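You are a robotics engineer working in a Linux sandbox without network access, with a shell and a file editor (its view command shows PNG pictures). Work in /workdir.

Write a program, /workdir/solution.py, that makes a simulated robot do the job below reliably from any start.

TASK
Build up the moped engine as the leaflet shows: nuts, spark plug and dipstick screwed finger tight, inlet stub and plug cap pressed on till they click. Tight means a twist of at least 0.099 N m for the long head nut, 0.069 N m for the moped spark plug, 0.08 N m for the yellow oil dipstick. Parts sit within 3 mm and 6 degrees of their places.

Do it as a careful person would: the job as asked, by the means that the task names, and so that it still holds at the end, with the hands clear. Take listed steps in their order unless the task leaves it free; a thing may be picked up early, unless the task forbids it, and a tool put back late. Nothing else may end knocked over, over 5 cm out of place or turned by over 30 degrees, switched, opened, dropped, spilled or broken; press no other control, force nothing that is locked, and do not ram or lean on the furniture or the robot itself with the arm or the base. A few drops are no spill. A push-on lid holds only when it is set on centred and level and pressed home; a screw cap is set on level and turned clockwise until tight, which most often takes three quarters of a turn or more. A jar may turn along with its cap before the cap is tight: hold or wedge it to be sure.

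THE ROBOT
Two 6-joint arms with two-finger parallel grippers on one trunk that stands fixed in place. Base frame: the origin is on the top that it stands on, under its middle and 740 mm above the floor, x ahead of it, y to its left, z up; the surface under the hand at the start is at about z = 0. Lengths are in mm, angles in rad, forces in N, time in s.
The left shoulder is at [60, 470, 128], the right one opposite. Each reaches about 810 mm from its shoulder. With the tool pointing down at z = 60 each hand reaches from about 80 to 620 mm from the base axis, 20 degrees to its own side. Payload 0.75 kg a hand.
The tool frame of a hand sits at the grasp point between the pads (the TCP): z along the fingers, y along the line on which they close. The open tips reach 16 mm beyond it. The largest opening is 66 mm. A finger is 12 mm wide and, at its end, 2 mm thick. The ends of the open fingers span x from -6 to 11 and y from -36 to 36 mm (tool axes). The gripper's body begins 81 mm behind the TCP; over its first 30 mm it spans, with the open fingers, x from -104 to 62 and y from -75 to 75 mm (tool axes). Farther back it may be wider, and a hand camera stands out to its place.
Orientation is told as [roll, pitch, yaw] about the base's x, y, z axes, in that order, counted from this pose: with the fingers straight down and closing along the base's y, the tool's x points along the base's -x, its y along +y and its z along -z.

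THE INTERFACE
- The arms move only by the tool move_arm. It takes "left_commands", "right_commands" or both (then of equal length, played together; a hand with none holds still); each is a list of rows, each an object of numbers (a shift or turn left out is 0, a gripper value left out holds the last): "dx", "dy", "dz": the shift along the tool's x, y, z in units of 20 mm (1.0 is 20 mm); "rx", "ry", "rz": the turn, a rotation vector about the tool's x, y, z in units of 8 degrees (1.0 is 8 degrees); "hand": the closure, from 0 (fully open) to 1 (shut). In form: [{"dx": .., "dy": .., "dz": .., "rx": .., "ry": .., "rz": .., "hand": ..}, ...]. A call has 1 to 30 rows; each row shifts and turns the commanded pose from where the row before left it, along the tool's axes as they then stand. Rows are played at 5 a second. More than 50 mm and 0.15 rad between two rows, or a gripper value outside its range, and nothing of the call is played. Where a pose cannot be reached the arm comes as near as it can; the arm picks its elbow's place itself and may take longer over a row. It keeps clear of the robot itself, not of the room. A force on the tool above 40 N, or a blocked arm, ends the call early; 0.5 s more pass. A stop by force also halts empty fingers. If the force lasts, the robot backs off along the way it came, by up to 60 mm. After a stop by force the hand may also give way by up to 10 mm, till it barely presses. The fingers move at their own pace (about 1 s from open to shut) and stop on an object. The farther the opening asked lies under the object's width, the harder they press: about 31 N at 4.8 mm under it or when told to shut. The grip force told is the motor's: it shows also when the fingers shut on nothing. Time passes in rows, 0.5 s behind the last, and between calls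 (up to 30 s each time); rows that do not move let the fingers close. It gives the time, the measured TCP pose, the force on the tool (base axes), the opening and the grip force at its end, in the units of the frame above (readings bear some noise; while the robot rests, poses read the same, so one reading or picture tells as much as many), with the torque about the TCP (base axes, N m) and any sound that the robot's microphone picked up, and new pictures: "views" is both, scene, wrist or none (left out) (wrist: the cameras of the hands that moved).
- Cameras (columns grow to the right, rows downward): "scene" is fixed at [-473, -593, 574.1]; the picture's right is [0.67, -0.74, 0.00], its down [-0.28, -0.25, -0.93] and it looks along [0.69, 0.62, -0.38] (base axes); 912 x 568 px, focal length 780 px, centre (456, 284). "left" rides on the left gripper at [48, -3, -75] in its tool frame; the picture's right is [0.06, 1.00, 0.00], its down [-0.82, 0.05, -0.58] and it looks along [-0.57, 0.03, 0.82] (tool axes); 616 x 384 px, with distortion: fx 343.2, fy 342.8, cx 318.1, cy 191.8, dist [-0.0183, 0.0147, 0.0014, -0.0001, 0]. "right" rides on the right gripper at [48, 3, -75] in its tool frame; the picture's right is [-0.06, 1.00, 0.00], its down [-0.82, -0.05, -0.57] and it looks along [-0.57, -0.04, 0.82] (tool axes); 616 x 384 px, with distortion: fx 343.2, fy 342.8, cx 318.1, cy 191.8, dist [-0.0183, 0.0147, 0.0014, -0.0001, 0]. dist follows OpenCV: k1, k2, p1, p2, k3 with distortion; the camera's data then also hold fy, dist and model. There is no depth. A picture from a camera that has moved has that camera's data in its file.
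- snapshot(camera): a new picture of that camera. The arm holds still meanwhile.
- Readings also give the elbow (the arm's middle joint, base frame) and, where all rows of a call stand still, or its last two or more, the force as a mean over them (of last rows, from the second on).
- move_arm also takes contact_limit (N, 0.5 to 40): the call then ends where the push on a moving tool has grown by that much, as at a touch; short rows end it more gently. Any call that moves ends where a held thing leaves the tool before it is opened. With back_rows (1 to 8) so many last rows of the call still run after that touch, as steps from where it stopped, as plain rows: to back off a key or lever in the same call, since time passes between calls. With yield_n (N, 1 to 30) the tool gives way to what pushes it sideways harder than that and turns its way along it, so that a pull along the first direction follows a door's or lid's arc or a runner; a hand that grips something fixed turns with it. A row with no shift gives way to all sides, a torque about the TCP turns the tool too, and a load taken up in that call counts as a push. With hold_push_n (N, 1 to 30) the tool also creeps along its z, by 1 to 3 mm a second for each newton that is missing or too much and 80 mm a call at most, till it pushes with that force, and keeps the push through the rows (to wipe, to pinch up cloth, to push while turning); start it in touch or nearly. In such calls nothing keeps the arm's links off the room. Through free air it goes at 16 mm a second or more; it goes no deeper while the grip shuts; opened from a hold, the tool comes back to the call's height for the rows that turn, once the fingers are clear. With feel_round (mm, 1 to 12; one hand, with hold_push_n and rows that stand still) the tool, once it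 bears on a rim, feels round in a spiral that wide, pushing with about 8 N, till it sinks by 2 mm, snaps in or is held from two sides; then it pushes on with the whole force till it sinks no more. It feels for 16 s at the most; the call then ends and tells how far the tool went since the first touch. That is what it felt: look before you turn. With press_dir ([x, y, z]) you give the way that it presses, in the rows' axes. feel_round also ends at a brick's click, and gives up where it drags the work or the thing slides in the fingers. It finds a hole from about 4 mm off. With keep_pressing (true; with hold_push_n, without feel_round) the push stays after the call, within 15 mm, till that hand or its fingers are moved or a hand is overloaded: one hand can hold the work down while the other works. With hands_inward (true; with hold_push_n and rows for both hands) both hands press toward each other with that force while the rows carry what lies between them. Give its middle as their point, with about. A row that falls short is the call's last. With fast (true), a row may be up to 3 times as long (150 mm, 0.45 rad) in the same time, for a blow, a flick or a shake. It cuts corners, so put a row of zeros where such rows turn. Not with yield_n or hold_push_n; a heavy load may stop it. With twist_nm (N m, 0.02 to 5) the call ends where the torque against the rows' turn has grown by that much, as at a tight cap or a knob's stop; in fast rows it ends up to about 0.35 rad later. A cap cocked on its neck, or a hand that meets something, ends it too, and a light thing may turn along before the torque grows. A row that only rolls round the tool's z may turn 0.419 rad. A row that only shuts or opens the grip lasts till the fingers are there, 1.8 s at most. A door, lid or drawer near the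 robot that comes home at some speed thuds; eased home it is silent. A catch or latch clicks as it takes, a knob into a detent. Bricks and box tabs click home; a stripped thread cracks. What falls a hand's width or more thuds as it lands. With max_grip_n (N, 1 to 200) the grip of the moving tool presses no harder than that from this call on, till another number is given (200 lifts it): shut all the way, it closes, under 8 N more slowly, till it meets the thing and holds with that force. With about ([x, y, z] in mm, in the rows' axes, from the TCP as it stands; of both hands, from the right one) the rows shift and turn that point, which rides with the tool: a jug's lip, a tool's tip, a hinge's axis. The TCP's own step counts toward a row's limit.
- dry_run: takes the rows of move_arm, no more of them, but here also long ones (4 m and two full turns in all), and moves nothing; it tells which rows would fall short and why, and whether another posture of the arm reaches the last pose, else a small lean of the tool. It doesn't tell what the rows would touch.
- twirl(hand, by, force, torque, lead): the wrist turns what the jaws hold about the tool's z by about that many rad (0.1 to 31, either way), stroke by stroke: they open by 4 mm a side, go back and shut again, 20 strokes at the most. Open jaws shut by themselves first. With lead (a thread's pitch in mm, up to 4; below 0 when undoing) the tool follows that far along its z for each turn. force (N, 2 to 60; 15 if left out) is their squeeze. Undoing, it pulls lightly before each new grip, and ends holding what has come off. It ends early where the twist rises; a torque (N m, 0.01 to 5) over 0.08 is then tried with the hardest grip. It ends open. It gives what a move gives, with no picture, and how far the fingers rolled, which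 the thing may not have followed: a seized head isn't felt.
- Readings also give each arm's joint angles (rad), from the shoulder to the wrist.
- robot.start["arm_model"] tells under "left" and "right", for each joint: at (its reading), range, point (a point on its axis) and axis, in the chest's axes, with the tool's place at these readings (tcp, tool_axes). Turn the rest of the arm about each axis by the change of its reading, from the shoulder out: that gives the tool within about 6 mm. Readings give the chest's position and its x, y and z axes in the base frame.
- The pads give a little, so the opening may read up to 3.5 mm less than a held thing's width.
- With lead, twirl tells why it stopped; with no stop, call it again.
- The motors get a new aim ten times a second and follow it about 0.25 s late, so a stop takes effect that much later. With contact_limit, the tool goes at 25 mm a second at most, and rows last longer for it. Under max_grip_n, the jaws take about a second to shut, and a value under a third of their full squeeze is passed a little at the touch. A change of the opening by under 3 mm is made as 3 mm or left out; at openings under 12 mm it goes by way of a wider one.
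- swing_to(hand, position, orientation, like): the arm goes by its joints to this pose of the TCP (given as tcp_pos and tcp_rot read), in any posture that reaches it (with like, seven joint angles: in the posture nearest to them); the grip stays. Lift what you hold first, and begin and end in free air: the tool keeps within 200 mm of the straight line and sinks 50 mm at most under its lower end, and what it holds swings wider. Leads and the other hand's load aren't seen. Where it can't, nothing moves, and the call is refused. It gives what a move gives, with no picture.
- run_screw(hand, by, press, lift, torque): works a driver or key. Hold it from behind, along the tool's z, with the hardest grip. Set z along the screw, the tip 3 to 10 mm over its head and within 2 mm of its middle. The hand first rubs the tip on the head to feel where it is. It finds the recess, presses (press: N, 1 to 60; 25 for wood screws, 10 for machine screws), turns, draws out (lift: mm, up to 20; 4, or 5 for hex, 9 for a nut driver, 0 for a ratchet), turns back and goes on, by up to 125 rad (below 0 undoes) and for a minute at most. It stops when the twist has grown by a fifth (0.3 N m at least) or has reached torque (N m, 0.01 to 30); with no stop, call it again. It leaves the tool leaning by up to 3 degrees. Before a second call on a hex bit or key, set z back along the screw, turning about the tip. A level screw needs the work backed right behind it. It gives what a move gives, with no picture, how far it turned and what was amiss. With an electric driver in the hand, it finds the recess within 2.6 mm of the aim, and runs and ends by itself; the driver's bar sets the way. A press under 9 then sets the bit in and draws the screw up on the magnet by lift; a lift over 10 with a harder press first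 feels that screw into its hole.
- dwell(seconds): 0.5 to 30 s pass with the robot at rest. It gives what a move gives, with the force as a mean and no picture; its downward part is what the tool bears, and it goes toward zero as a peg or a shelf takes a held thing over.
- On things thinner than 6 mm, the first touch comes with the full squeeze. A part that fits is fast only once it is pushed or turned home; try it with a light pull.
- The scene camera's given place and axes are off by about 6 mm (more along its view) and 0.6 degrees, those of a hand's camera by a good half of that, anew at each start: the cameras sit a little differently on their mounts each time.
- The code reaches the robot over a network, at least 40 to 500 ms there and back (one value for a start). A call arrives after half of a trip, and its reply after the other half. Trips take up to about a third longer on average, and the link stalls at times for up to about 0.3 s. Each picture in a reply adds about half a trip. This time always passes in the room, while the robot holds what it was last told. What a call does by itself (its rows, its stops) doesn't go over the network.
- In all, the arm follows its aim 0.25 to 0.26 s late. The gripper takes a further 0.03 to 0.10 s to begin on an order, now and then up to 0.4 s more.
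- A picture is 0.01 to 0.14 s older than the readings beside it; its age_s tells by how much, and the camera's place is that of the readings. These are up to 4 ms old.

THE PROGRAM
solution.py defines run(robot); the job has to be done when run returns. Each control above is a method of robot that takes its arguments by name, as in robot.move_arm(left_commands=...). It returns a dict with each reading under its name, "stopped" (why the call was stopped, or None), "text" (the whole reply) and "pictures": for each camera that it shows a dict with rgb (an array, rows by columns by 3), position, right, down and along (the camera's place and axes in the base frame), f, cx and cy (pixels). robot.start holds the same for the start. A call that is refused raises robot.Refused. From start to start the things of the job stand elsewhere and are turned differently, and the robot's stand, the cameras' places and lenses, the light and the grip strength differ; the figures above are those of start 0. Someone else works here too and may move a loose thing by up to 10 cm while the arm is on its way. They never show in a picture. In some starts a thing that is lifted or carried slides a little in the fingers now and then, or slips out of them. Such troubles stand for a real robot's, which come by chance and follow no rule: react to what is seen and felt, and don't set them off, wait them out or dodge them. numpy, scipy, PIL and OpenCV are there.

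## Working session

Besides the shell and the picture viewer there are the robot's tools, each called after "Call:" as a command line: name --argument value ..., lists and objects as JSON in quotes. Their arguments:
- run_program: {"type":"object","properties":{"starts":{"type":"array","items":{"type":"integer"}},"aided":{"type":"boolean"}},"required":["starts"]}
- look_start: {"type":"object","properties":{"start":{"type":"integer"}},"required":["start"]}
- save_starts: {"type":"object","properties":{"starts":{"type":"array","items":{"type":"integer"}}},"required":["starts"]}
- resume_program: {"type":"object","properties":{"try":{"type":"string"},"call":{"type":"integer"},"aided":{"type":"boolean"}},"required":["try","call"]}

Start 0 reads:
clock: 0.0
left_tcp_pos: [257.2, 134.0, 308.7]
left_tcp_rot: [0.019, 0.01, -0.004]
left_ft_force: [0.2, 0.3, -0.8]
left_wrist_torque: [-0.02, 0.01, 0.01]
left_gripper_width: 66.0
left_gripper_force: 0.0
left_joint angles: [1.04, 0.169, 0.0, 1.08, 0.0, 1.913, 1.035]
left_elbow: [115.0, 376.1, 413.9]
right_tcp_pos: [274.7, -87.9, 308.3]
right_tcp_rot: [-0.017, 0.011, 0.007]
right_ft_force: [0.3, -0.1, 0.2]
right_wrist_torque: [-0.01, 0.01, 0.04]
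right_gripper_width: 66.0
right_gripper_force: 0.0
right_joint angles: [1.059, 0.396, 0.0, 0.74, 0.002, 2.026, 1.051]
right_elbow: [142.8, -321.0, 382.0]
chest position: [0.1, 0.1, 127.9]
chest axes: [[1.0, -0.0004, 0.0], [0.0004, 1.0, 0.0], [0.0, 0.0, 1.0]]
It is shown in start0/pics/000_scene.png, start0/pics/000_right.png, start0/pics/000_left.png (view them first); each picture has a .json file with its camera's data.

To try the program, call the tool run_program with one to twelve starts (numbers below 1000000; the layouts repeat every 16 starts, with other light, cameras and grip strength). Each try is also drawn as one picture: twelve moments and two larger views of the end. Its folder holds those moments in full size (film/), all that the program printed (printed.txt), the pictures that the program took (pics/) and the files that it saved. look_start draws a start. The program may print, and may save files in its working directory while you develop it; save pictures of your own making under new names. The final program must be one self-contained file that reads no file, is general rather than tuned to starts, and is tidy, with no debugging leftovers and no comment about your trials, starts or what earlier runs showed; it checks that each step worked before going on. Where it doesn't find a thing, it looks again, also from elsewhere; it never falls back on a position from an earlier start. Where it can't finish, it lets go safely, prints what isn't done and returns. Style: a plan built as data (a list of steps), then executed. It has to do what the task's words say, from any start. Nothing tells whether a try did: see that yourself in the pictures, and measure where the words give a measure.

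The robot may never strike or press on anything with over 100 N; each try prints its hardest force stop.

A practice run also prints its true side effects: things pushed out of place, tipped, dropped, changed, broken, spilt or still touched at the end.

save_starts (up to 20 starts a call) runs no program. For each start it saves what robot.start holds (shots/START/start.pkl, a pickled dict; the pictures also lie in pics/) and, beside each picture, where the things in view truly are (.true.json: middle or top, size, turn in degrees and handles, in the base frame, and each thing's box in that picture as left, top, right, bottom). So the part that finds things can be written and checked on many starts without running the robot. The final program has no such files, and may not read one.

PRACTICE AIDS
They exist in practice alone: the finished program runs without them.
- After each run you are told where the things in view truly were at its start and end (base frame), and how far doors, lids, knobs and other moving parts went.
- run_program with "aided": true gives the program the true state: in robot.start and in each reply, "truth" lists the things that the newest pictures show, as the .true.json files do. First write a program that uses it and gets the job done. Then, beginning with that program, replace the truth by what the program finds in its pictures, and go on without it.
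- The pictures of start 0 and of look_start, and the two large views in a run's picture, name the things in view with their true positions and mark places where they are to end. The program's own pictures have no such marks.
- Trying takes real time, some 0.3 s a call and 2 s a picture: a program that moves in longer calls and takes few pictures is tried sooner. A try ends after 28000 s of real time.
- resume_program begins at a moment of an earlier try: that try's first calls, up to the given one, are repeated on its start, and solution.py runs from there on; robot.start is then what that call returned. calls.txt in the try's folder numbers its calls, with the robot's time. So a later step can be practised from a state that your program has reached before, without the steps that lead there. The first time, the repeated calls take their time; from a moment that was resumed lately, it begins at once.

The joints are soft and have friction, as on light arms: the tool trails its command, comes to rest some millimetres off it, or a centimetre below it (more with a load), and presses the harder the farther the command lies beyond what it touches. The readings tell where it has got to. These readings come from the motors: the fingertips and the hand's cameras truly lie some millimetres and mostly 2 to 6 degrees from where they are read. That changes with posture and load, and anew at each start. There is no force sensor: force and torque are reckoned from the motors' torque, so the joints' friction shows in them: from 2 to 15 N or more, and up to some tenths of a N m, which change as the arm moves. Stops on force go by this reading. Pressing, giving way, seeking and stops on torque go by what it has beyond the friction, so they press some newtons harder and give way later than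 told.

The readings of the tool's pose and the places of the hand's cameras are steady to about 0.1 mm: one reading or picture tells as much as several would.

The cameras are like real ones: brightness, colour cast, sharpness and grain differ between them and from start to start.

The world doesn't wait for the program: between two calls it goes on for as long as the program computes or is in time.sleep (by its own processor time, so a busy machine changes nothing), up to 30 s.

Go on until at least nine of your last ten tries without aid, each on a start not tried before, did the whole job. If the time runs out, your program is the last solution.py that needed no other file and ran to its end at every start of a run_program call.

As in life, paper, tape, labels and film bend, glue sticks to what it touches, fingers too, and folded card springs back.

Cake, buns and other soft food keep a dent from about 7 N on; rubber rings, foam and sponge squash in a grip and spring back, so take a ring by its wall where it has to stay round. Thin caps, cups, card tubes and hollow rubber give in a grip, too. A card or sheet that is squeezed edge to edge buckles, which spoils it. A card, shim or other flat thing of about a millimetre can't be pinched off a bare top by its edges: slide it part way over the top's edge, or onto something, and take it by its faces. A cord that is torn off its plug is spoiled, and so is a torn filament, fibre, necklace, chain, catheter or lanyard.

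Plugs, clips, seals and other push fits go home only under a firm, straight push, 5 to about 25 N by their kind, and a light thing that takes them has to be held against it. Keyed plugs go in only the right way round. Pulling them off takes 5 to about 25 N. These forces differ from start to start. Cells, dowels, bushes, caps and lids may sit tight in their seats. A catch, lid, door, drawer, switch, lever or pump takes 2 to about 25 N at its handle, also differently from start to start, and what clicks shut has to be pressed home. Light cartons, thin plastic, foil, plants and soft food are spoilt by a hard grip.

```bash
cd /workdir; ls -laR . | head -50; cat start0/pics/*.json; nproc; free -g; python3 -V
```

```text
.:
total 16
drwxr-xr-x  4 agent agent 4096 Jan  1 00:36 .
drwxr-xr-x 22 root  root  4096 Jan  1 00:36 ..
drwxr-xr-x  2 agent agent 4096 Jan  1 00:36 pics
drwxr-xr-x  3 agent agent 4096 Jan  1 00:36 start0

./pics:
total 8
drwxr-xr-x 2 agent agent 4096 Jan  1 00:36 .
drwxr-xr-x 4 agent agent 4096 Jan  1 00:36 ..

./start0:
total 12
drwxr-xr-x 3 agent agent 4096 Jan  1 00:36 .
drwxr-xr-x 4 agent agent 4096 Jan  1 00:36 ..
drwxr-xr-x 2 agent agent 4096 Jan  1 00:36 pics

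./start0/pics:
total 1336
drwxr-xr-x 2 agent agent   4096 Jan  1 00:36 .
drwxr-xr-x 3 agent agent   4096 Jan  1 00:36 ..
-rw-r--r-- 1 agent agent    273 Jan  1  1970 000_left.json
-rw-r--r-- 1 agent agent 312180 Jan  1  1970 000_left.png
-rw-r--r-- 1 agent agent    274 Jan  1  1970 000_right.json
-rw-r--r-- 1 agent agent 277724 Jan  1  1970 000_right.png
-rw-r--r-- 1 agent agent    194 Jan  1  1970 000_scene.json
-rw-r--r-- 1 agent agent 751956 Jan  1  1970 000_scene.png
{"position": [209.8, 129.8, 383.8], "right": [-0.0564, 0.9982, 0.0187], "down": [0.8232, 0.0359, 0.5667], "along": [0.565, 0.0474, -0.8237], "f": 343.2, "cx": 318.1, "cy": 191.8, "fy": 342.8, "dist": [-0.0183, 0.0147, 0.0014, -0.0001, 0], "model": "radial", "age_s": 0.046}{"position": [227.5, -84.3, 383.8], "right": [0.0527, 0.9984, -0.019], "down": [0.8235, -0.0327, 0.5664], "along": [0.5649, -0.0454, -0.8239], "f": 343.2, "cx": 318.1, "cy": 191.8, "fy": 342.8, "dist": [-0.0183, 0.0147, 0.0014, -0.0001, 0], "model": "radial", "age_s": 0.03}{"position": [-473.0, -593.0, 574.1], "right": [0.6709, -0.7415, 0.0], "down": [-0.28, -0.2533, -0.926], "along": [0.6866, 0.6213, -0.3776], "f": 780.3, "cx": 456.0, "cy": 284.0, "age_s": 0.052}2
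               total        used        free      shared  buff/cache   available
Mem:               3           0           3           0           0           3
Swap:              0           0           0
Python 3.13.15
```

View /workdir/start0/pics/000_scene.png

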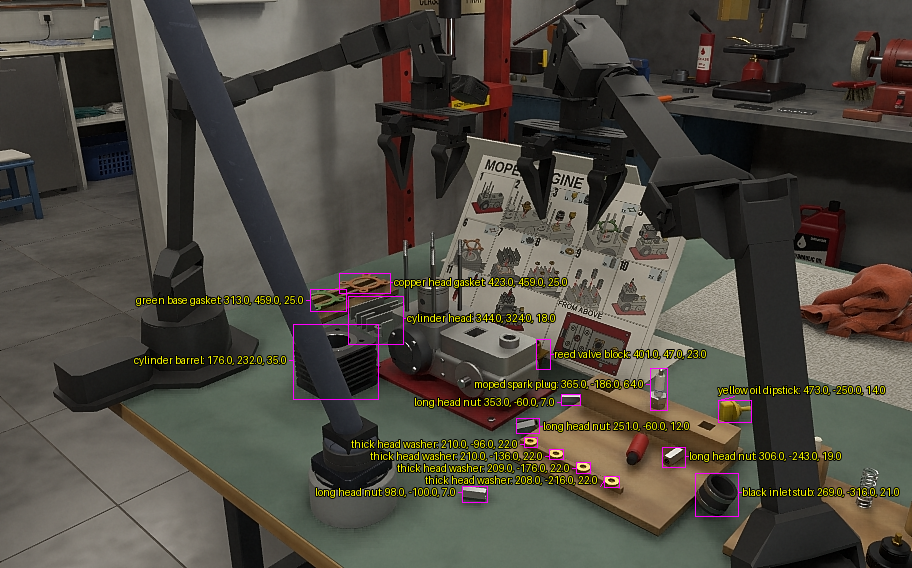

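View /workdir/start0/pics/000_right.png

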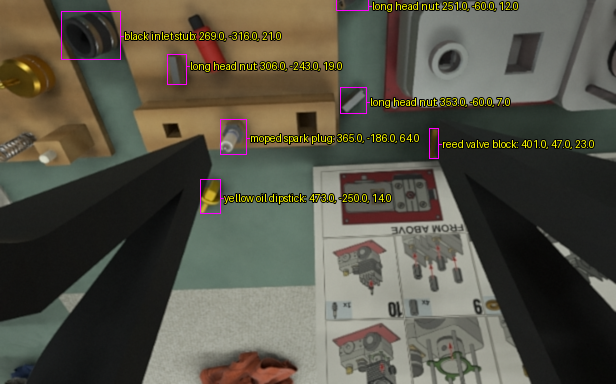

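View /workdir/start0/pics/000_left.png

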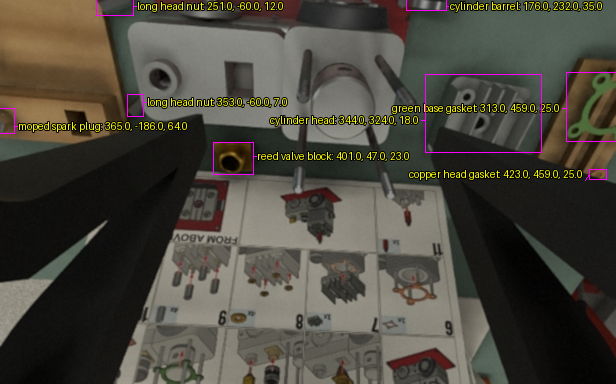

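Call:
save_starts --starts '[0,1,2,3,4,5,6,7,8,9,10,11,12,13,14,15]'

```text
shots/0: start.pkl, pics/000_scene.true.json, pics/000_right.true.json, pics/000_left.true.json
shots/1: start.pkl, pics/000_scene.true.json, pics/000_right.true.json, pics/000_left.true.json
shots/2: start.pkl, pics/000_scene.true.json, pics/000_right.true.json, pics/000_left.true.json
shots/3: start.pkl, pics/000_scene.true.json, pics/000_right.true.json, pics/000_left.true.json
shots/4: start.pkl, pics/000_scene.true.json, pics/000_right.true.json, pics/000_left.true.json
shots/5: start.pkl, pics/000_scene.true.json, pics/000_right.true.json, pics/000_left.true.json
shots/6: start.pkl, pics/000_scene.true.json, pics/000_right.true.json, pics/000_left.true.json
shots/7: start.pkl, pics/000_scene.true.json, pics/000_right.true.json, pics/000_left.true.json
shots/8: start.pkl, pics/000_scene.true.json, pics/000_right.true.json, pics/000_left.true.json
shots/9: start.pkl, pics/000_scene.true.json, pics/000_right.true.json, pics/000_left.true.json
shots/10: start.pkl, pics/000_scene.true.json, pics/000_right.true.json, pics/000_left.true.json
shots/11: start.pkl, pics/000_scene.true.json, pics/000_right.true.json, pics/000_left.true.json
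shots/12: start.pkl, pics/000_scene.true.json, pics/000_right.true.json, pics/000_left.true.json
shots/13: start.pkl, pics/000_scene.true.json, pics/000_right.true.json, pics/000_left.true.json
shots/14: start.pkl, pics/000_scene.true.json, pics/000_right.true.json, pics/000_left.true.json
shots/15: start.pkl, pics/000_scene.true.json, pics/000_right.true.json, pics/000_left.true.json
```

```bash
cd /workdir; ls -R shots | head -30; cat shots/0/pics/*scene*.true.json
```

```text
shots:
0
1
10
11
12
13
14
15
2
3
4
5
6
7
8
9

shots/0:
pics
start.pkl

shots/0/pics:
000_left.json
000_left.png
000_left.true.json
000_right.json
000_right.png
000_right.true.json
000_scene.json
{"time_s": 0.0, "things": [{"name": "green base gasket", "centre": [313.0, 459.0, 25.0], "size": [73.0, 71.0, 2.0], "yaw": -90.0, "tilt": 0, "foot_top_z": [24.0, 26.0], "box": [310, 289, 346, 311]}, {"name": "cylinder barrel", "centre": [176.0, 232.0, 35.0], "size": [112.0, 92.0, 70.0], "yaw": 179.0, "tilt": 0, "foot_top_z": [0.0, 70.0], "box": [293, 324, 378, 399]}, {"name": "copper head gasket", "centre": [423.0, 459.0, 25.0], "size": [73.0, 71.0, 2.0], "yaw": -90.0, "tilt": 0, "foot_top_z": [24.0, 26.0], "box": [339, 273, 390, 293]}, {"name": "cylinder head", "centre": [344.0, 324.0, 18.0], "size": [92.0, 92.0, 36.0], "yaw": -95.0, "tilt": 0, "foot_top_z": [0.0, 36.0], "box": [348, 296, 403, 344]}, {"name": "thick head washer", "centre": [210.0, -96.0, 22.0], "size": [17.0, 17.0, 3.0], "yaw": -91.0, "tilt": 0, "foot_top_z": [20.0, 23.0], "box": [524, 437, 537, 447]}, {"name": "thick head washer", "centre": [210.0, -136.0, 22.0], "size": [17.0, 17.0, 3.0], "yaw": -91.0, "tilt": 0, "foot_top_z": [20.0, 23.0], "box": [549, 449, 563, 459]}, {"name": "thick head washer", "centre": [209.0, -176.0, 22.0], "size":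 [17.0, 17.0, 3.0], "yaw": -91.0, "tilt": 0, "foot_top_z": [20.0, 23.0], "box": [576, 462, 590, 473]}, {"name": "thick head washer", "centre": [208.0, -216.0, 22.0], "size": [17.0, 17.0, 3.0], "yaw": -91.0, "tilt": 0, "foot_top_z": [20.0, 23.0], "box": [604, 476, 619, 487]}, {"name": "reed valve block", "centre": [401.0, 47.0, 23.0], "size": [36.0, 42.0, 45.0], "yaw": -178.0, "tilt": 0, "foot_top_z": [0.0, 45.0], "box": [536, 339, 550, 369]}, {"name": "long head nut", "centre": [306.0, -243.0, 19.0], "size": [13.0, 15.0, 27.0], "yaw": 69.0, "tilt": 90, "foot_top_z": [12.0, 25.0], "box": [662, 447, 685, 467]}, {"name": "long head nut", "centre": [353.0, -60.0, 7.0], "size": [13.0, 15.0, 27.0], "yaw": 41.0, "tilt": 90, "foot_top_z": [-3.0, 16.0], "box": [561, 394, 580, 405]}, {"name": "long head nut", "centre": [251.0, -60.0, 12.0], "size": [13.0, 15.0, 27.0], "yaw": 89.0, "tilt": 65, "foot_top_z": [-1.0, 25.0], "box": [516, 418, 539, 433]}, {"name": "long head nut", "centre": [98.0, -100.0, 7.0], "size": [13.0, 15.0, 27.0], "yaw": 29.0, "tilt": 90, "foot_top_z": [0.0, 13.0], "box": [462, 486, 487, 502]}, {"name": "black inlet stub", "centre": [269.0, -316.0, 21.0], "size": [36.0, 36.0, 32.0], "yaw": 55.0, "tilt": 21, "foot_top_z": [-3.0, 45.0], "box": [695, 473, 738, 516]}, {"name": "yellow oil dipstick", "centre": [473.0, -250.0, 14.0], "size": [28.0, 28.0, 48.0], "yaw": -34.0, "tilt": 90, "foot_top_z": [0.0, 28.0], "box": [718, 400, 751, 422]}, {"name": "moped spark plug", "centre": [365.0, -186.0, 64.0], "size": [24.0, 21.0, 67.0], "yaw": -91.0, "tilt": 0, "foot_top_z": [30.0, 97.0], "box": [650, 368, 667, 410]}]}
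```

```bash
cd /workdir; cat > show.py <<'E'
import json,sys,glob
for s in sys.argv[1:]:
    seen={}
    for c in ('scene','left','right'):
        for t in json.load(open(f'shots/{s}/pics/000_{c}.true.json'))['things']:
            seen[(t['name'],tuple(t['centre']))]=t
    print('START',s)
    for k,t in sorted(seen.items()):
        print('  ',t['name'],[int(v) for v in t['centre']],[int(v) for v in t['size']],t['yaw'],t['tilt'],t['foot_top_z'], {a:b for a,b in t.items() if a not in('name','centre','size','yaw','tilt','foot_top_z','box')} or '')
E
python3 show.py 0 1 2 3; python3 -c "
import pickle
d=pickle.load(open('shots/0/start.pkl','rb'))
for k,v in d.items():
    if k=='pictures':
        for c,p in v.items(): print(c,{a:(b if a!='rgb' else b.shape) for a,b in p.items()})
    else: print(k,v)
"; pip list 2>/dev/null
```

```text
START 0
   black inlet stub [269, -316, 21] [36, 36, 32] 55.0 21 [-3.0, 45.0] 
   copper head gasket [423, 459, 25] [73, 71, 2] -90.0 0 [24.0, 26.0] 
   cylinder barrel [176, 232, 35] [112, 92, 70] 179.0 0 [0.0, 70.0] 
   cylinder head [344, 324, 18] [92, 92, 36] -95.0 0 [0.0, 36.0] 
   green base gasket [313, 459, 25] [73, 71, 2] -90.0 0 [24.0, 26.0] 
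   long head nut [98, -100, 7] [13, 15, 27] 29.0 90 [0.0, 13.0] 
   long head nut [251, -60, 12] [13, 15, 27] 89.0 65 [-1.0, 25.0] 
   long head nut [306, -243, 19] [13, 15, 27] 69.0 90 [12.0, 25.0] 
   long head nut [353, -60, 7] [13, 15, 27] 41.0 90 [-3.0, 16.0] 
   moped spark plug [365, -186, 64] [24, 21, 67] -91.0 0 [30.0, 97.0] 
   reed valve block [401, 47, 23] [36, 42, 45] -178.0 0 [0.0, 45.0] 
   thick head washer [208, -216, 22] [17, 17, 3] -91.0 0 [20.0, 23.0] 
   thick head washer [209, -176, 22] [17, 17, 3] -91.0 0 [20.0, 23.0] 
   thick head washer [210, -136, 22] [17, 17, 3] -91.0 0 [20.0, 23.0] 
   thick head washer [210, -96, 22] [17, 17, 3] -91.0 0 [20.0, 23.0] 
   yellow oil dipstick [473, -250, 14] [28, 28, 48] -34.0 90 [0.0, 28.0] 
START 1
   black inlet stub [172, -244, 16] [36, 36, 32] -81.0 0 [0.0, 32.0] 
   copper head gasket [458, 443, 25] [73, 71, 2] -84.0 0 [24.0, 26.0] 
   cylinder barrel [150, 224, 35] [112, 92, 70] 47.0 0 [0.0, 70.0] 
   cylinder head [324, 265, 18] [92, 92, 36] -65.0 0 [0.0, 36.0] 
   green base gasket [349, 432, 25] [73, 71, 2] -84.0 0 [24.0, 26.0] 
   long head nut [125, 57, 7] [13, 15, 27] 137.0 90 [0.0, 13.0] 
   long head nut [146, 121, 7] [13, 15, 27] 104.0 90 [0.0, 13.0] 
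   long head nut [154, -13, 7] [13, 15, 27] -129.0 90 [0.0, 13.0] 
   long head nut [315, -317, 19] [13, 15, 27] 85.0 90 [12.0, 25.0] 
   moped spark plug [381, -240, 64] [24, 21, 67] -90.0 0 [30.0, 97.0] 
   reed valve block [134, -90, 23] [36, 42, 45] 28.0 0 [0.0, 45.0] 
   thick head washer [225, -272, 22] [17, 17, 3] -90.0 0 [20.0, 23.0] 
   thick head washer [225, -232, 22] [17, 17, 3] -90.0 0 [20.0, 23.0] 
   thick head washer [225, -192, 22] [17, 17, 3] -90.0 0 [20.0, 23.0] 
   thick head washer [225, -152, 22] [17, 17, 3] -90.0 0 [20.0, 23.0] 
   yellow oil dipstick [406, -79, 24] [28, 28, 48] -9.0 180 [0.0, 48.0] 
START 2
   black inlet stub [277, -157, 28] [36, 36, 32] -177.0 0 [12.0, 44.0] 
   copper head gasket [383, 427, 25] [73, 71, 2] -100.0 0 [24.0, 26.0] 
   cylinder barrel [181, 291, 35] [112, 92, 70] 173.0 0 [0.0, 70.0] 
   cylinder head [330, 282, 18] [92, 92, 36] -107.0 0 [0.0, 36.0] 
   green base gasket [275, 446, 25] [73, 71, 2] -100.0 0 [24.0, 26.0] 
   long head nut [125, 147, 7] [13, 15, 27] -165.0 90 [0.0, 13.0] 
   long head nut [188, -350, 7] [13, 15, 27] -155.0 90 [-3.0, 16.0] 
   long head nut [199, -102, 7] [13, 15, 27] 118.0 90 [0.0, 13.0] 
   long head nut [242, -330, 19] [13, 15, 27] -9.0 90 [12.0, 25.0] 
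   moped spark plug [381, -262, 64] [24, 21, 67] -89.0 0 [30.0, 97.0] 
   reed valve block [177, -167, 23] [36, 42, 45] -6.0 0 [0.0, 45.0] 
   thick head washer [224, -216, 22] [17, 17, 3] -89.0 0 [20.0, 23.0] 
   thick head washer [224, -176, 22] [17, 17, 3] -89.0 0 [20.0, 23.0] 
   thick head washer [225, -256, 22] [17, 17, 3] -89.0 0 [20.0, 23.0] 
   thick head washer [226, -296, 22] [17, 17, 3] -89.0 0 [20.0, 23.0] 
   yellow oil dipstick [341, -281, 26] [28, 28, 48] 59.0 90 [12.0, 40.0] 
START 3
   black inlet stub [336, -94, 16] [36, 36, 32] 102.0 0 [0.0, 32.0] 
   copper head gasket [470, 342, 25] [73, 71, 2] -112.0 0 [24.0, 26.0] 
   cylinder barrel [128, 231, 35] [112, 92, 70] -1.0 0 [0.0, 70.0] 
   cylinder head [141, 85, 18] [92, 92, 36] -77.0 0 [0.0, 36.0] 
   green base gasket [368, 383, 25] [73, 71, 2] -112.0 0 [24.0, 26.0] 
   long head nut [126, -171, 7] [13, 15, 27] -72.0 90 [0.0, 13.0] 
   long head nut [158, -368, 7] [13, 15, 27] 88.0 90 [0.0, 13.0] 
   long head nut [219, -103, 7] [13, 15, 27] -87.0 90 [0.0, 13.0] 
   long head nut [319, -340, 19] [13, 15, 27] -138.0 90 [12.0, 25.0] 
   moped spark plug [381, -240, 64] [24, 21, 67] -90.0 0 [30.0, 97.0] 
   reed valve block [397, 33, 23] [36, 42, 45] -173.0 0 [0.0, 45.0] 
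   thick head washer [225, -272, 22] [17, 17, 3] -90.0 0 [20.0, 23.0] 
   thick head washer [225, -232, 22] [17, 17, 3] -90.0 0 [20.0, 23.0] 
   thick head washer [225, -192, 22] [17, 17, 3] -90.0 0 [20.0, 23.0] 
   thick head washer [225, -152, 22] [17, 17, 3] -90.0 0 [20.0, 23.0] 
   yellow oil dipstick [166, -122, 14] [28, 28, 48] 125.0 90 [0.0, 28.0] 
stopped None
text clock: 0.0
left_tcp_pos: [257.2, 134.0, 308.7]
left_tcp_rot: [0.019, 0.01, -0.004]
left_ft_force: [0.2, 0.3, -0.8]
left_wrist_torque: [-0.02, 0.01, 0.01]
left_gripper_width: 66.0
left_gripper_force: 0.0
left_joint angles: [1.04, 0.169, 0.0, 1.08, 0.0, 1.913, 1.035]
left_elbow: [115.0, 376.1, 413.9]
right_tcp_pos: [274.7, -87.9, 308.3]
right_tcp_rot: [-0.017, 0.011, 0.007]
right_ft_force: [0.3, -0.1, 0.2]
right_wrist_torque: [-0.01, 0.01, 0.04]
right_gripper_width: 66.0
right_gripper_force: 0.0
right_joint angles: [1.059, 0.396, 0.0, 0.74, 0.002, 2.026, 1.051]
right_elbow: [142.8, -321.0, 382.0]
chest position: [0.1, 0.1, 127.9]
chest axes: [[1.0, -0.0004, 0.0], [0.0004, 1.0, 0.0], [0.0, 0.0, 1.0]]
clock 0.0
left_tcp_pos [257.2, 134.0, 308.7]
left_tcp_rot [0.019, 0.01, -0.004]
left_ft_force [0.2, 0.3, -0.8]
left_wrist_torque [-0.02, 0.01, 0.01]
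left_gripper_width 66.0
left_gripper_force 0.0
left_joint angles [1.04, 0.169, 0.0, 1.08, 0.0, 1.913, 1.035]
left_elbow [115.0, 376.1, 413.9]
right_tcp_pos [274.7, -87.9, 308.3]
right_tcp_rot [-0.017, 0.011, 0.007]
right_ft_force [0.3, -0.1, 0.2]
right_wrist_torque [-0.01, 0.01, 0.04]
right_gripper_width 66.0
right_gripper_force 0.0
right_joint angles [1.059, 0.396, 0.0, 0.74, 0.002, 2.026, 1.051]
right_elbow [142.8, -321.0, 382.0]
chest position [0.1, 0.1, 127.9]
chest axes [[1.0, -0.0004, 0.0], [0.0004, 1.0, 0.0], [0.0, 0.0, 1.0]]
scene {'position': array([-473. , -593. ,  574.1]), 'right': array([ 0.6709, -0.7415,  0.    ]), 'down': array([-0.28  , -0.2533, -0.926 ]), 'along': array([ 0.6866,  0.6213, -0.3776]), 'f': 780.3, 'cx': 456.0, 'cy': 284.0, 'age_s': 0.052, 'rgb': (568, 912, 3)}
right {'position': array([227.5, -84.3, 383.8]), 'right': array([ 0.0527,  0.9984, -0.019 ]), 'down': array([ 0.8235, -0.0327,  0.5664]), 'along': array([ 0.5649, -0.0454, -0.8239]), 'f': 343.2, 'cx': 318.1, 'cy': 191.8, 'fy': 342.8, 'dist': array([-0.0183,  0.0147,  0.0014, -0.0001,  0.    ]), 'model': 'radial', 'age_s': 0.03, 'rgb': (384, 616, 3)}
left {'position': array([209.8, 129.8, 383.8]), 'right': array([-0.0564,  0.9982,  0.0187]), 'down': array([0.8232, 0.0359, 0.5667]), 'along': array([ 0.565 ,  0.0474, -0.8237]), 'f': 343.2, 'cx': 318.1, 'cy': 191.8, 'fy': 342.8, 'dist': array([-0.0183,  0.0147,  0.0014, -0.0001,  0.    ]), 'model': 'radial', 'age_s': 0.046, 'rgb': (384, 616, 3)}
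arm_model {'left': {'at': [1.03969, 0.16895, 0.0, 1.08036, 0.00035, 1.91358, 1.03585], 'range': [[-3.05433, 3.05433], [-1.81514, 1.22173], [0.0, 0.0], [0.03491, 3.10669], [-3.05433, 3.05433], [-1.8326, 2.19911], [-3.05433, 3.05433]], 'point': [[60.0, 470.0, -48.0], [60.0, 470.0, 0.0], [60.0, 470.0, 0.0], [115.3, 375.9, 285.7], [211.4, 212.3, 348.9], [259.4, 130.4, 380.5], [258.3, 132.4, 275.8]], 'axis': [[0.0, 0.0, -1.0], [0.8623, 0.5065, 0.0], [0.0, 0.0, 0.0], [0.8623, 0.5065, 0.0], [-0.4805, 0.8181, -0.3159], [0.8623, 0.5064, -0.0003], [0.0111, -0.0184, 0.9998]], 'slides': [False, False, False, False, False, False, False], 'tcp': [257.3, 134.1, 180.8], 'tool_axes': [[-0.9999, 0.0031, 0.0104], [0.0033, 0.9998, 0.0183], [-0.0103, 0.0184, -0.9998]]}, 'right': {'at': [1.05872, 0.39584, 0.0, 0.74054, 0.00105, 2.02668, 1.05121], 'range': [[-3.05433, 3.05433], [-1.81514, 1.22173], [0.0, 0.0], [0.03491, 3.10669], [-3.05433, 3.05433], [-1.8326, 2.19911], [-3.05433, 3.05433]], 'point': [[60.0, -470.0, -48.0], [60.0, -470.0, 0.0], [60.0, -470.0, 0.0], [143.6, -321.3, 253.9], [232.5, -163.1, 338.0], [277.0, -84.0, 380.1], [275.8, -85.9, 275.4]], 'axis': [[0.0, 0.0, 1.0], [-0.8717, 0.49, 0.0], [0.0, 0.0, 0.0], [-0.8717, 0.49, 0.0], [0.4445, 0.7908, 0.4208], [-0.8719, 0.4896, 0.001], [-0.0114, -0.0183, -0.9998]], 'slides': [False, False, False, False, False, False, False], 'tcp': [274.8, -87.7, 180.4], 'tool_axes': [[-0.9999, -0.007, 0.0107], [-0.0072, 0.9998, -0.0182], [-0.0106, -0.0183, -0.9998]]}}
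```

```bash
cd /workdir; python3 -c "
from PIL import Image
for g in range(4):
    im=Image.new('RGB',(1824,1136))
    for i in range(4):
        im.paste(Image.open(f'shots/{g*4+i}/pics/000_scene.png'),((i%2)*912,(i//2)*568))
    im.save(f'/tmp/sc{g}.png')
"
```

```text
(no output)
```

View /tmp/sc0.png

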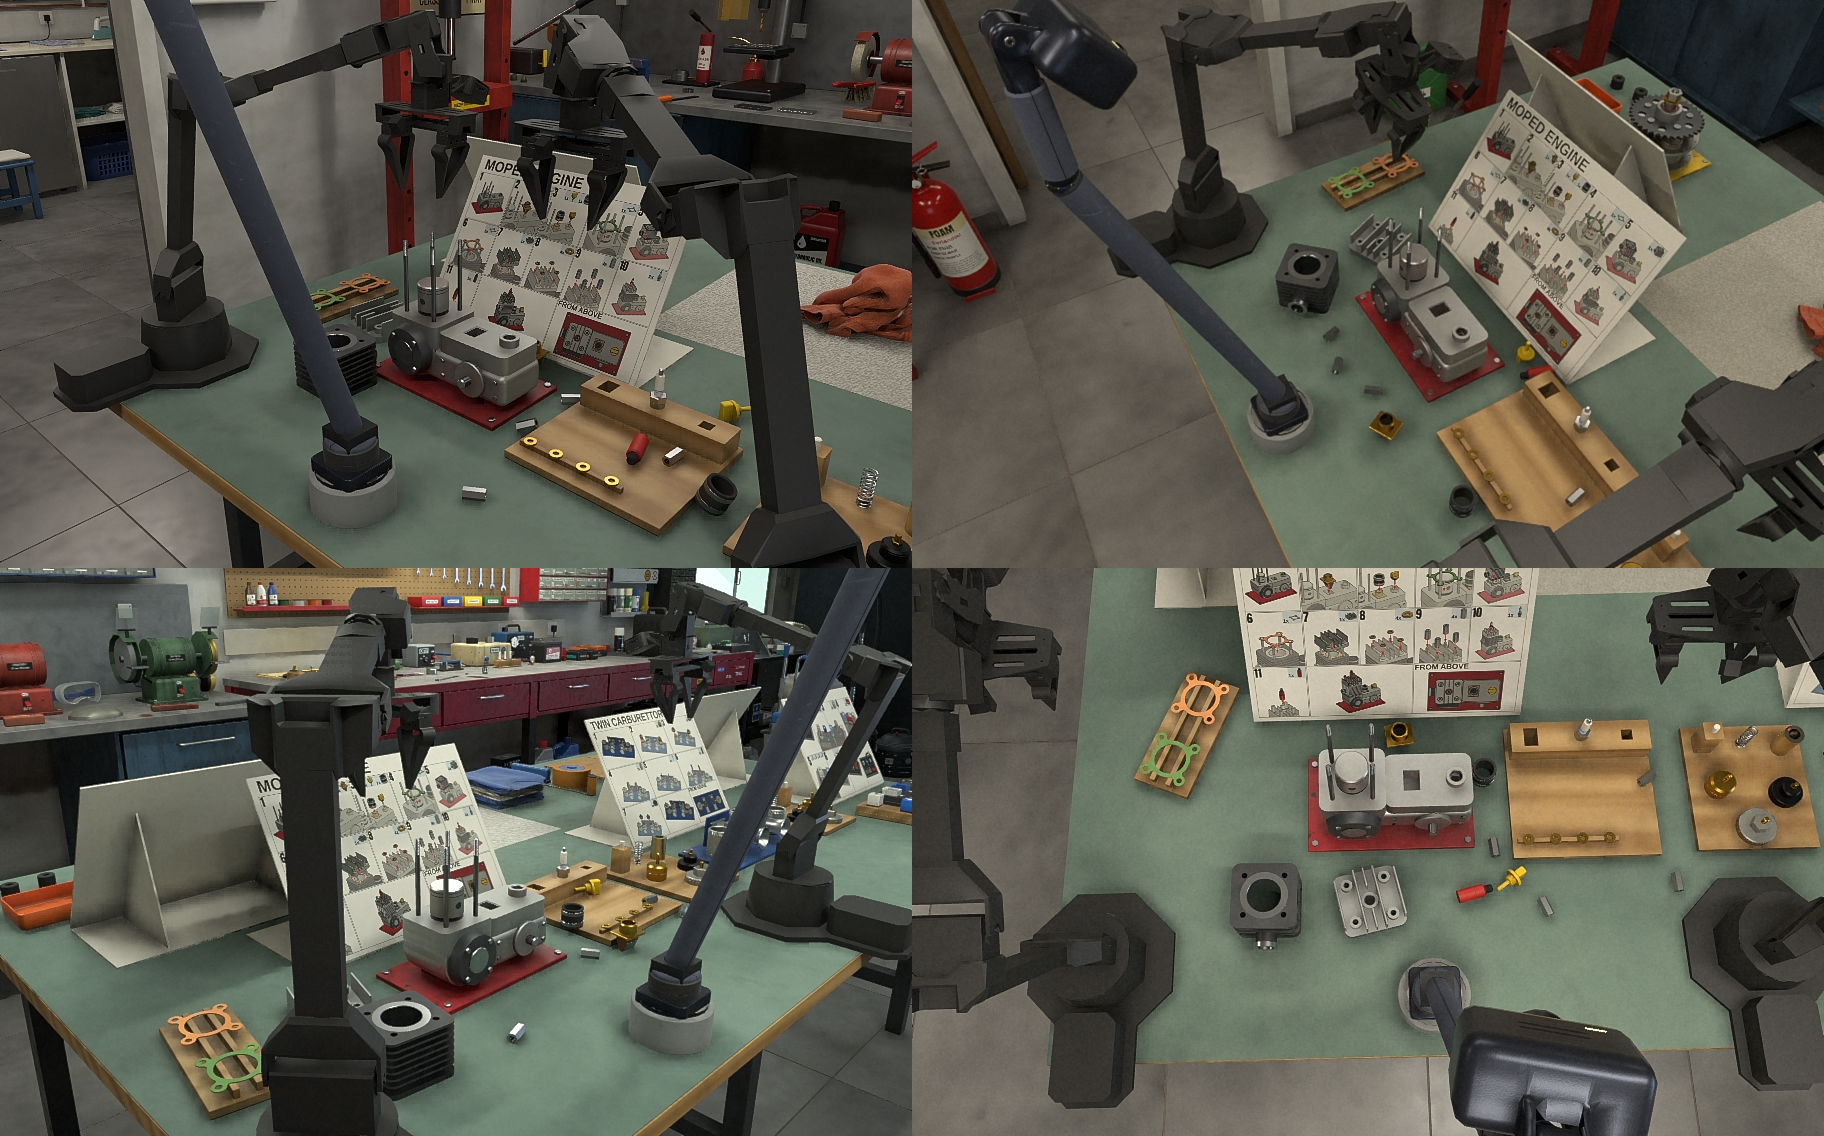

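View /tmp/sc1.png

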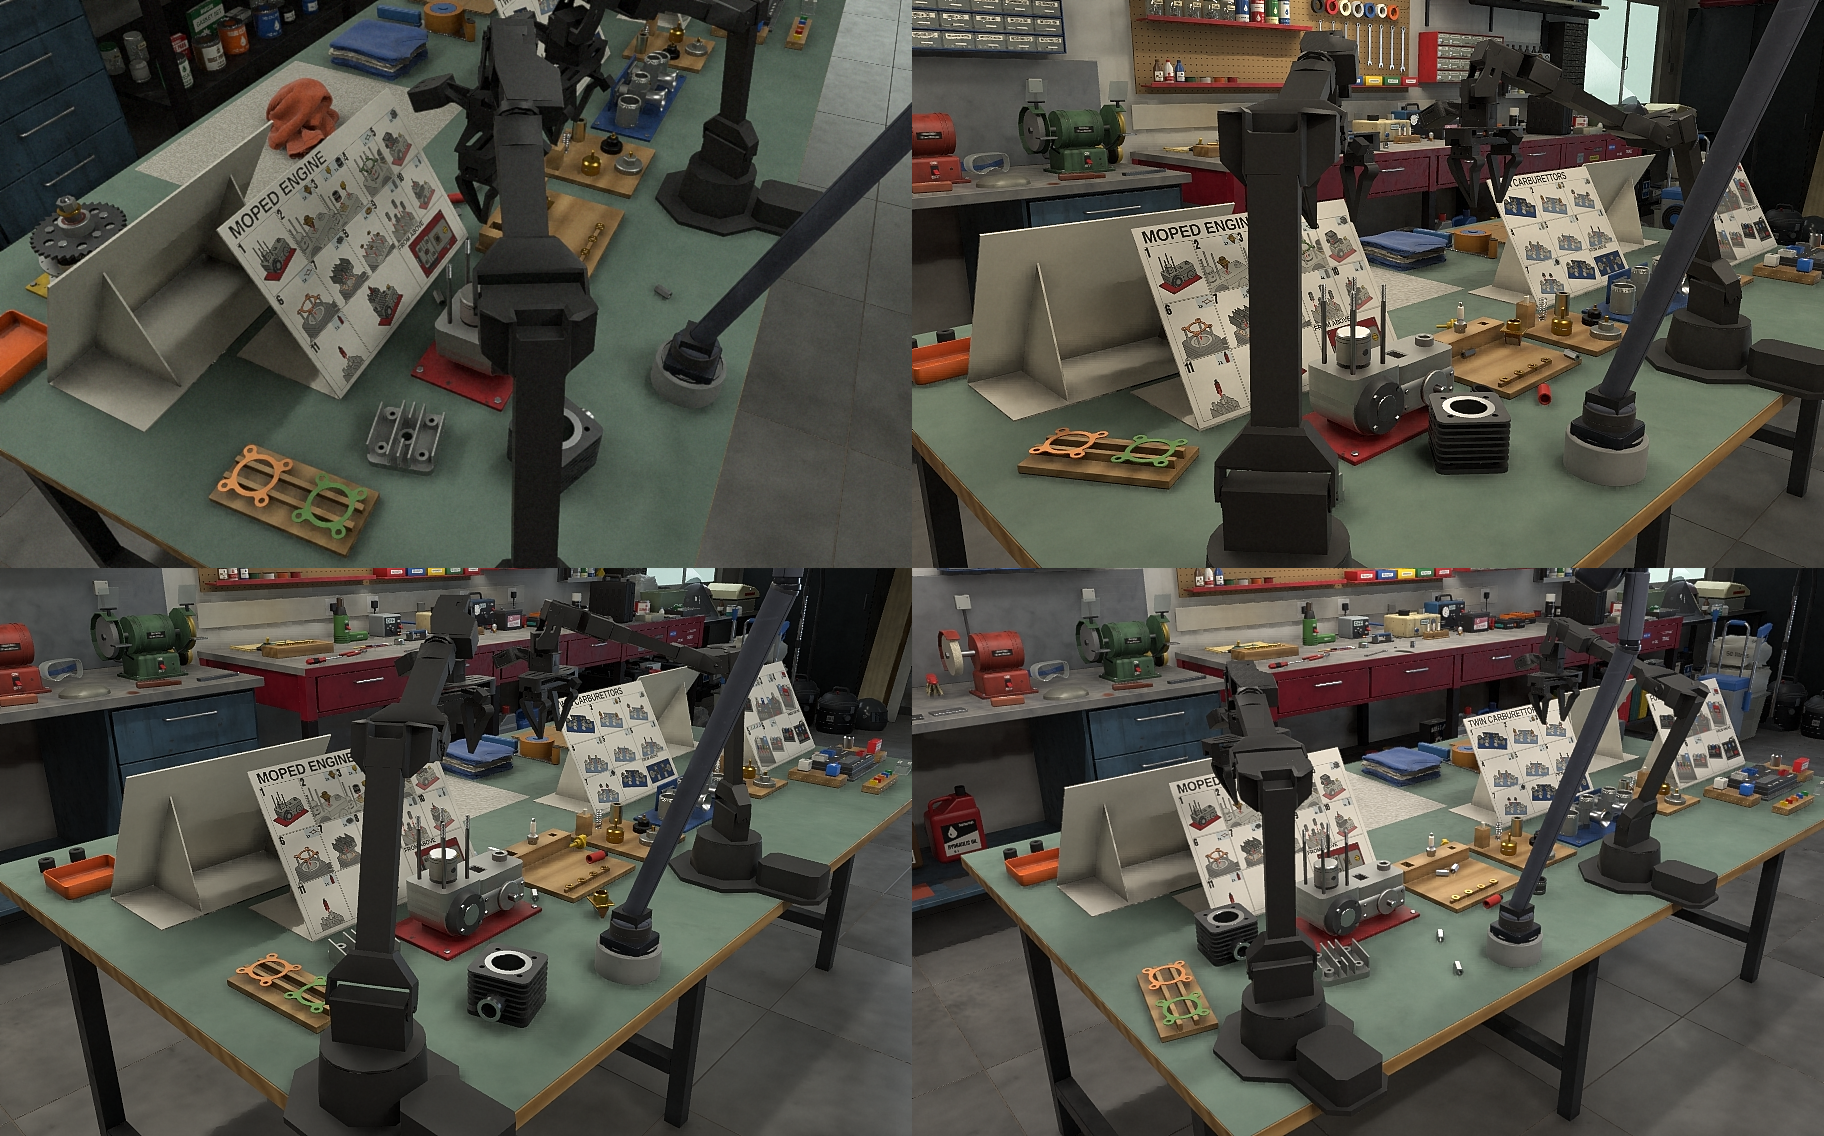

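View /tmp/sc2.png

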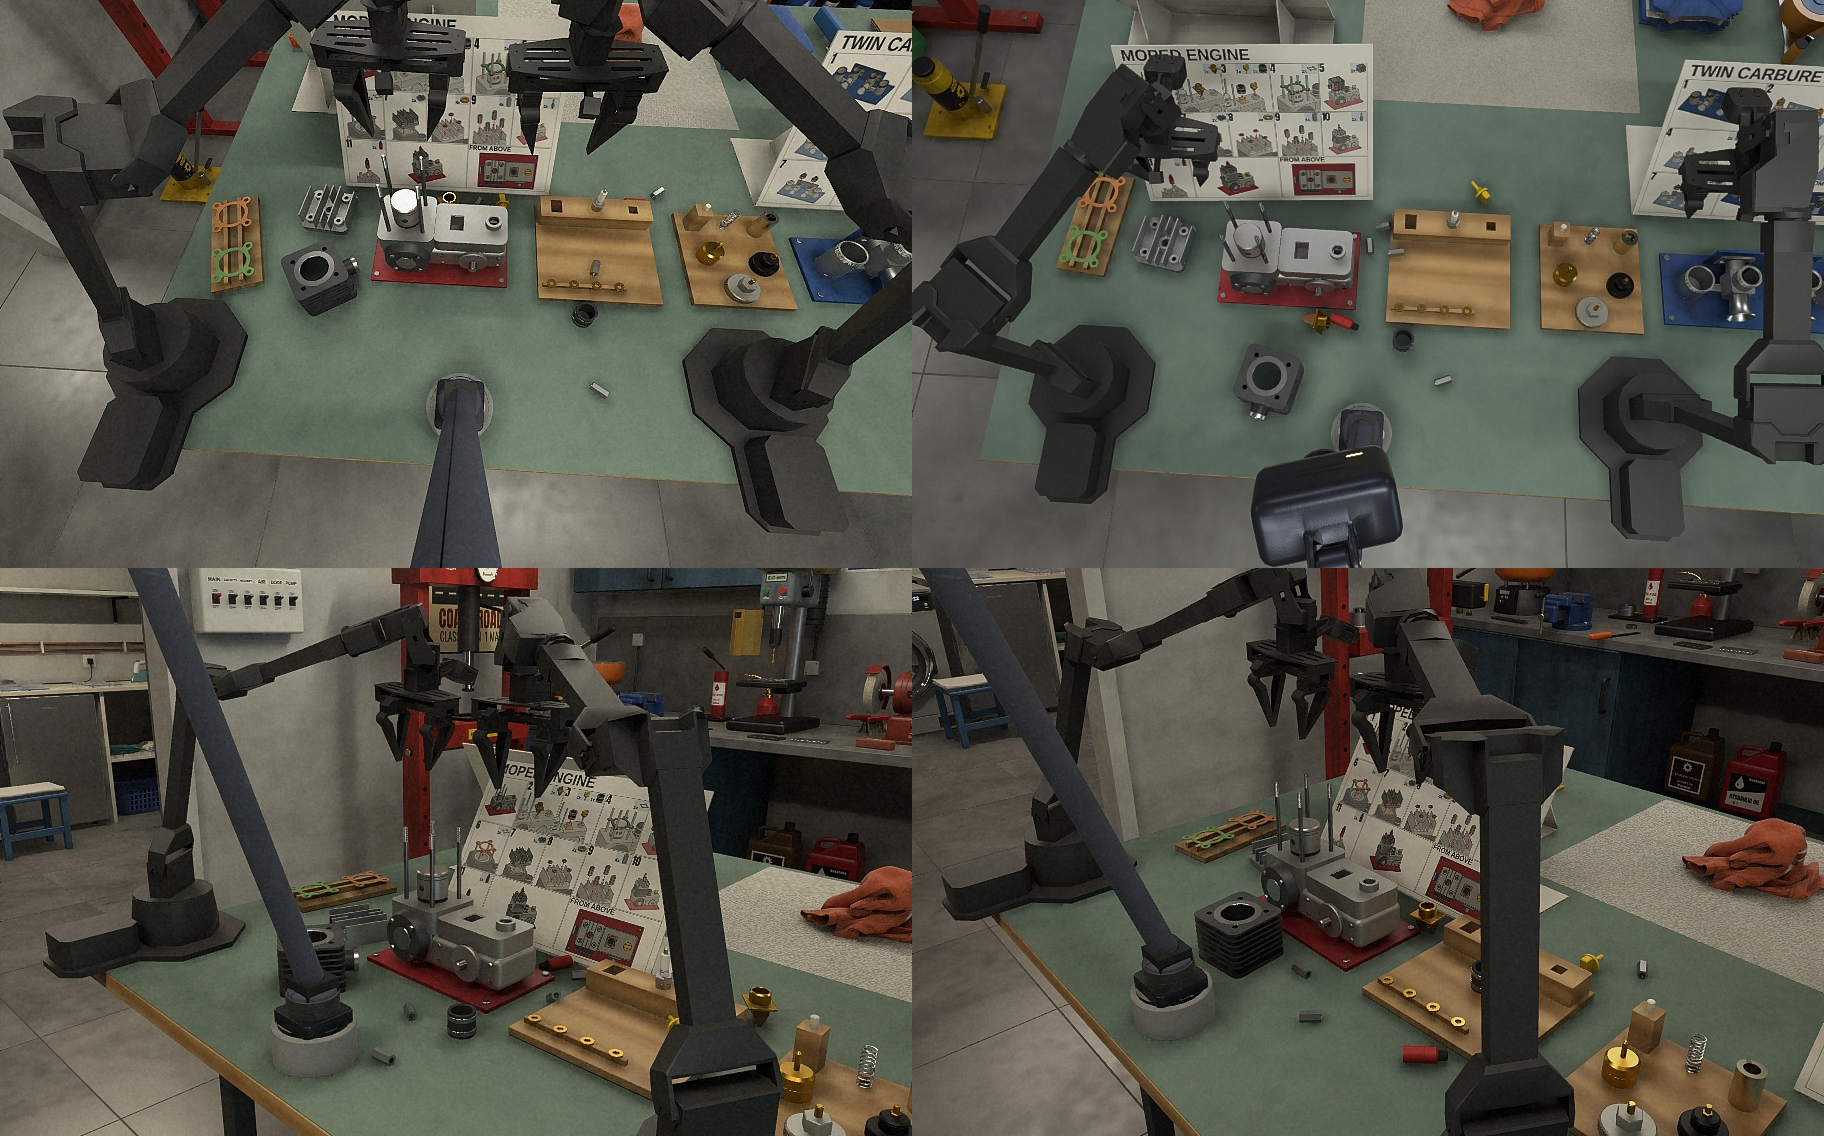

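View /tmp/sc3.png

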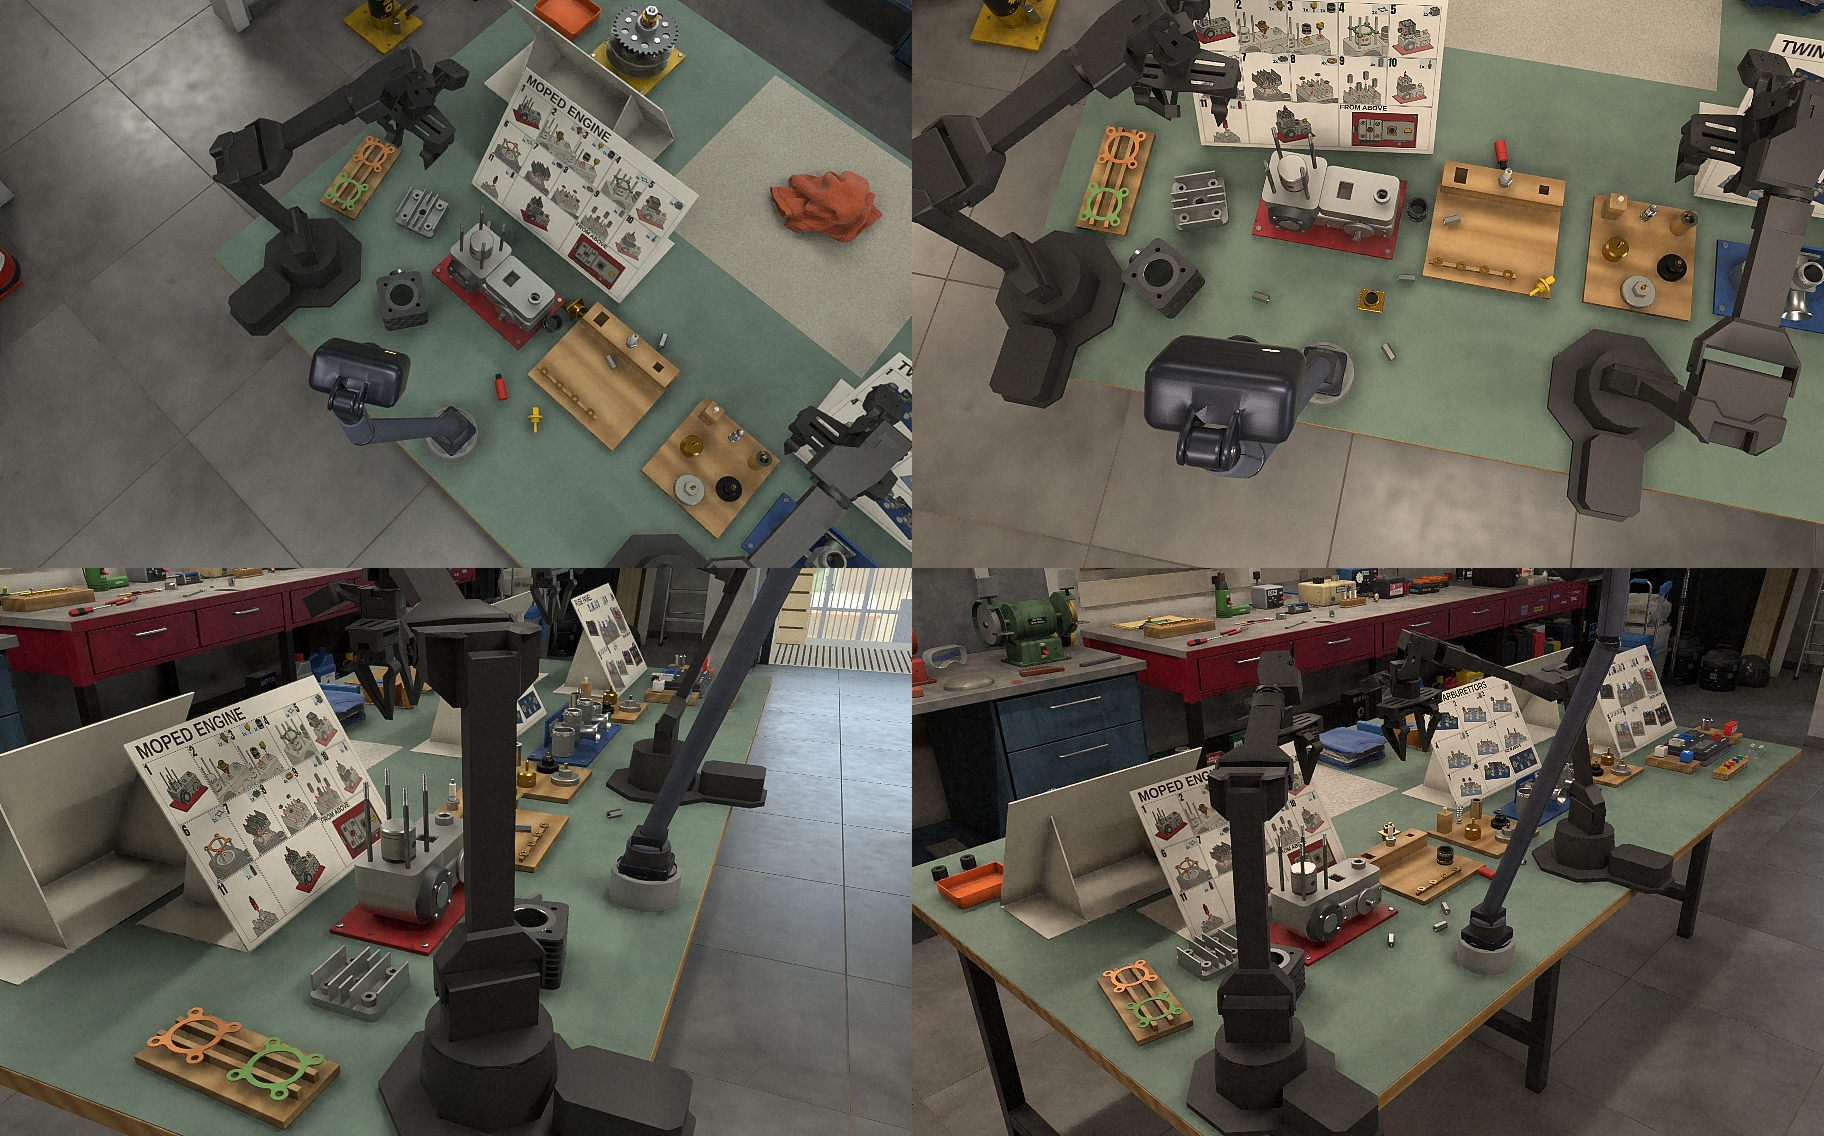

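Call:
look_start --start 3

```text
clock: 0.0
left_tcp_pos: [300.6, 468.8, 343.2]
left_tcp_rot: [0.002, 0.016, -0.005]
left_ft_force: [-0.3, -0.2, -0.5]
left_wrist_torque: [-0.02, -0.01, 0.01]
left_gripper_width: 66.0
left_gripper_force: 0.0
left_joint angles: [0.005, -0.311, 0.0, 1.503, -0.002, 1.967, -0.002]
left_elbow: [25.0, 469.9, 432.0]
right_tcp_pos: [310.6, -280.9, 348.8]
right_tcp_rot: [-0.012, 0.016, 0.002]
right_ft_force: [-0.1, 1.1, -0.8]
right_wrist_torque: [-0.03, -0.01, -0.06]
right_gripper_width: 66.0
right_gripper_force: 0.1
right_joint angles: [0.646, -0.059, 0.0, 1.229, 0.0, 1.993, 0.644]
right_elbow: [93.0, -445.0, 430.9]
chest position: [-0.2, -0.1, 127.9]
chest axes: [[1.0, -0.0004, 0.0], [0.0004, 1.0, 0.0], [0.0, 0.0, 1.0]]
pictures: runs/002_start3/pics/000_scene.png, runs/002_start3/pics/000_right.png, runs/002_start3/pics/000_left.png
```

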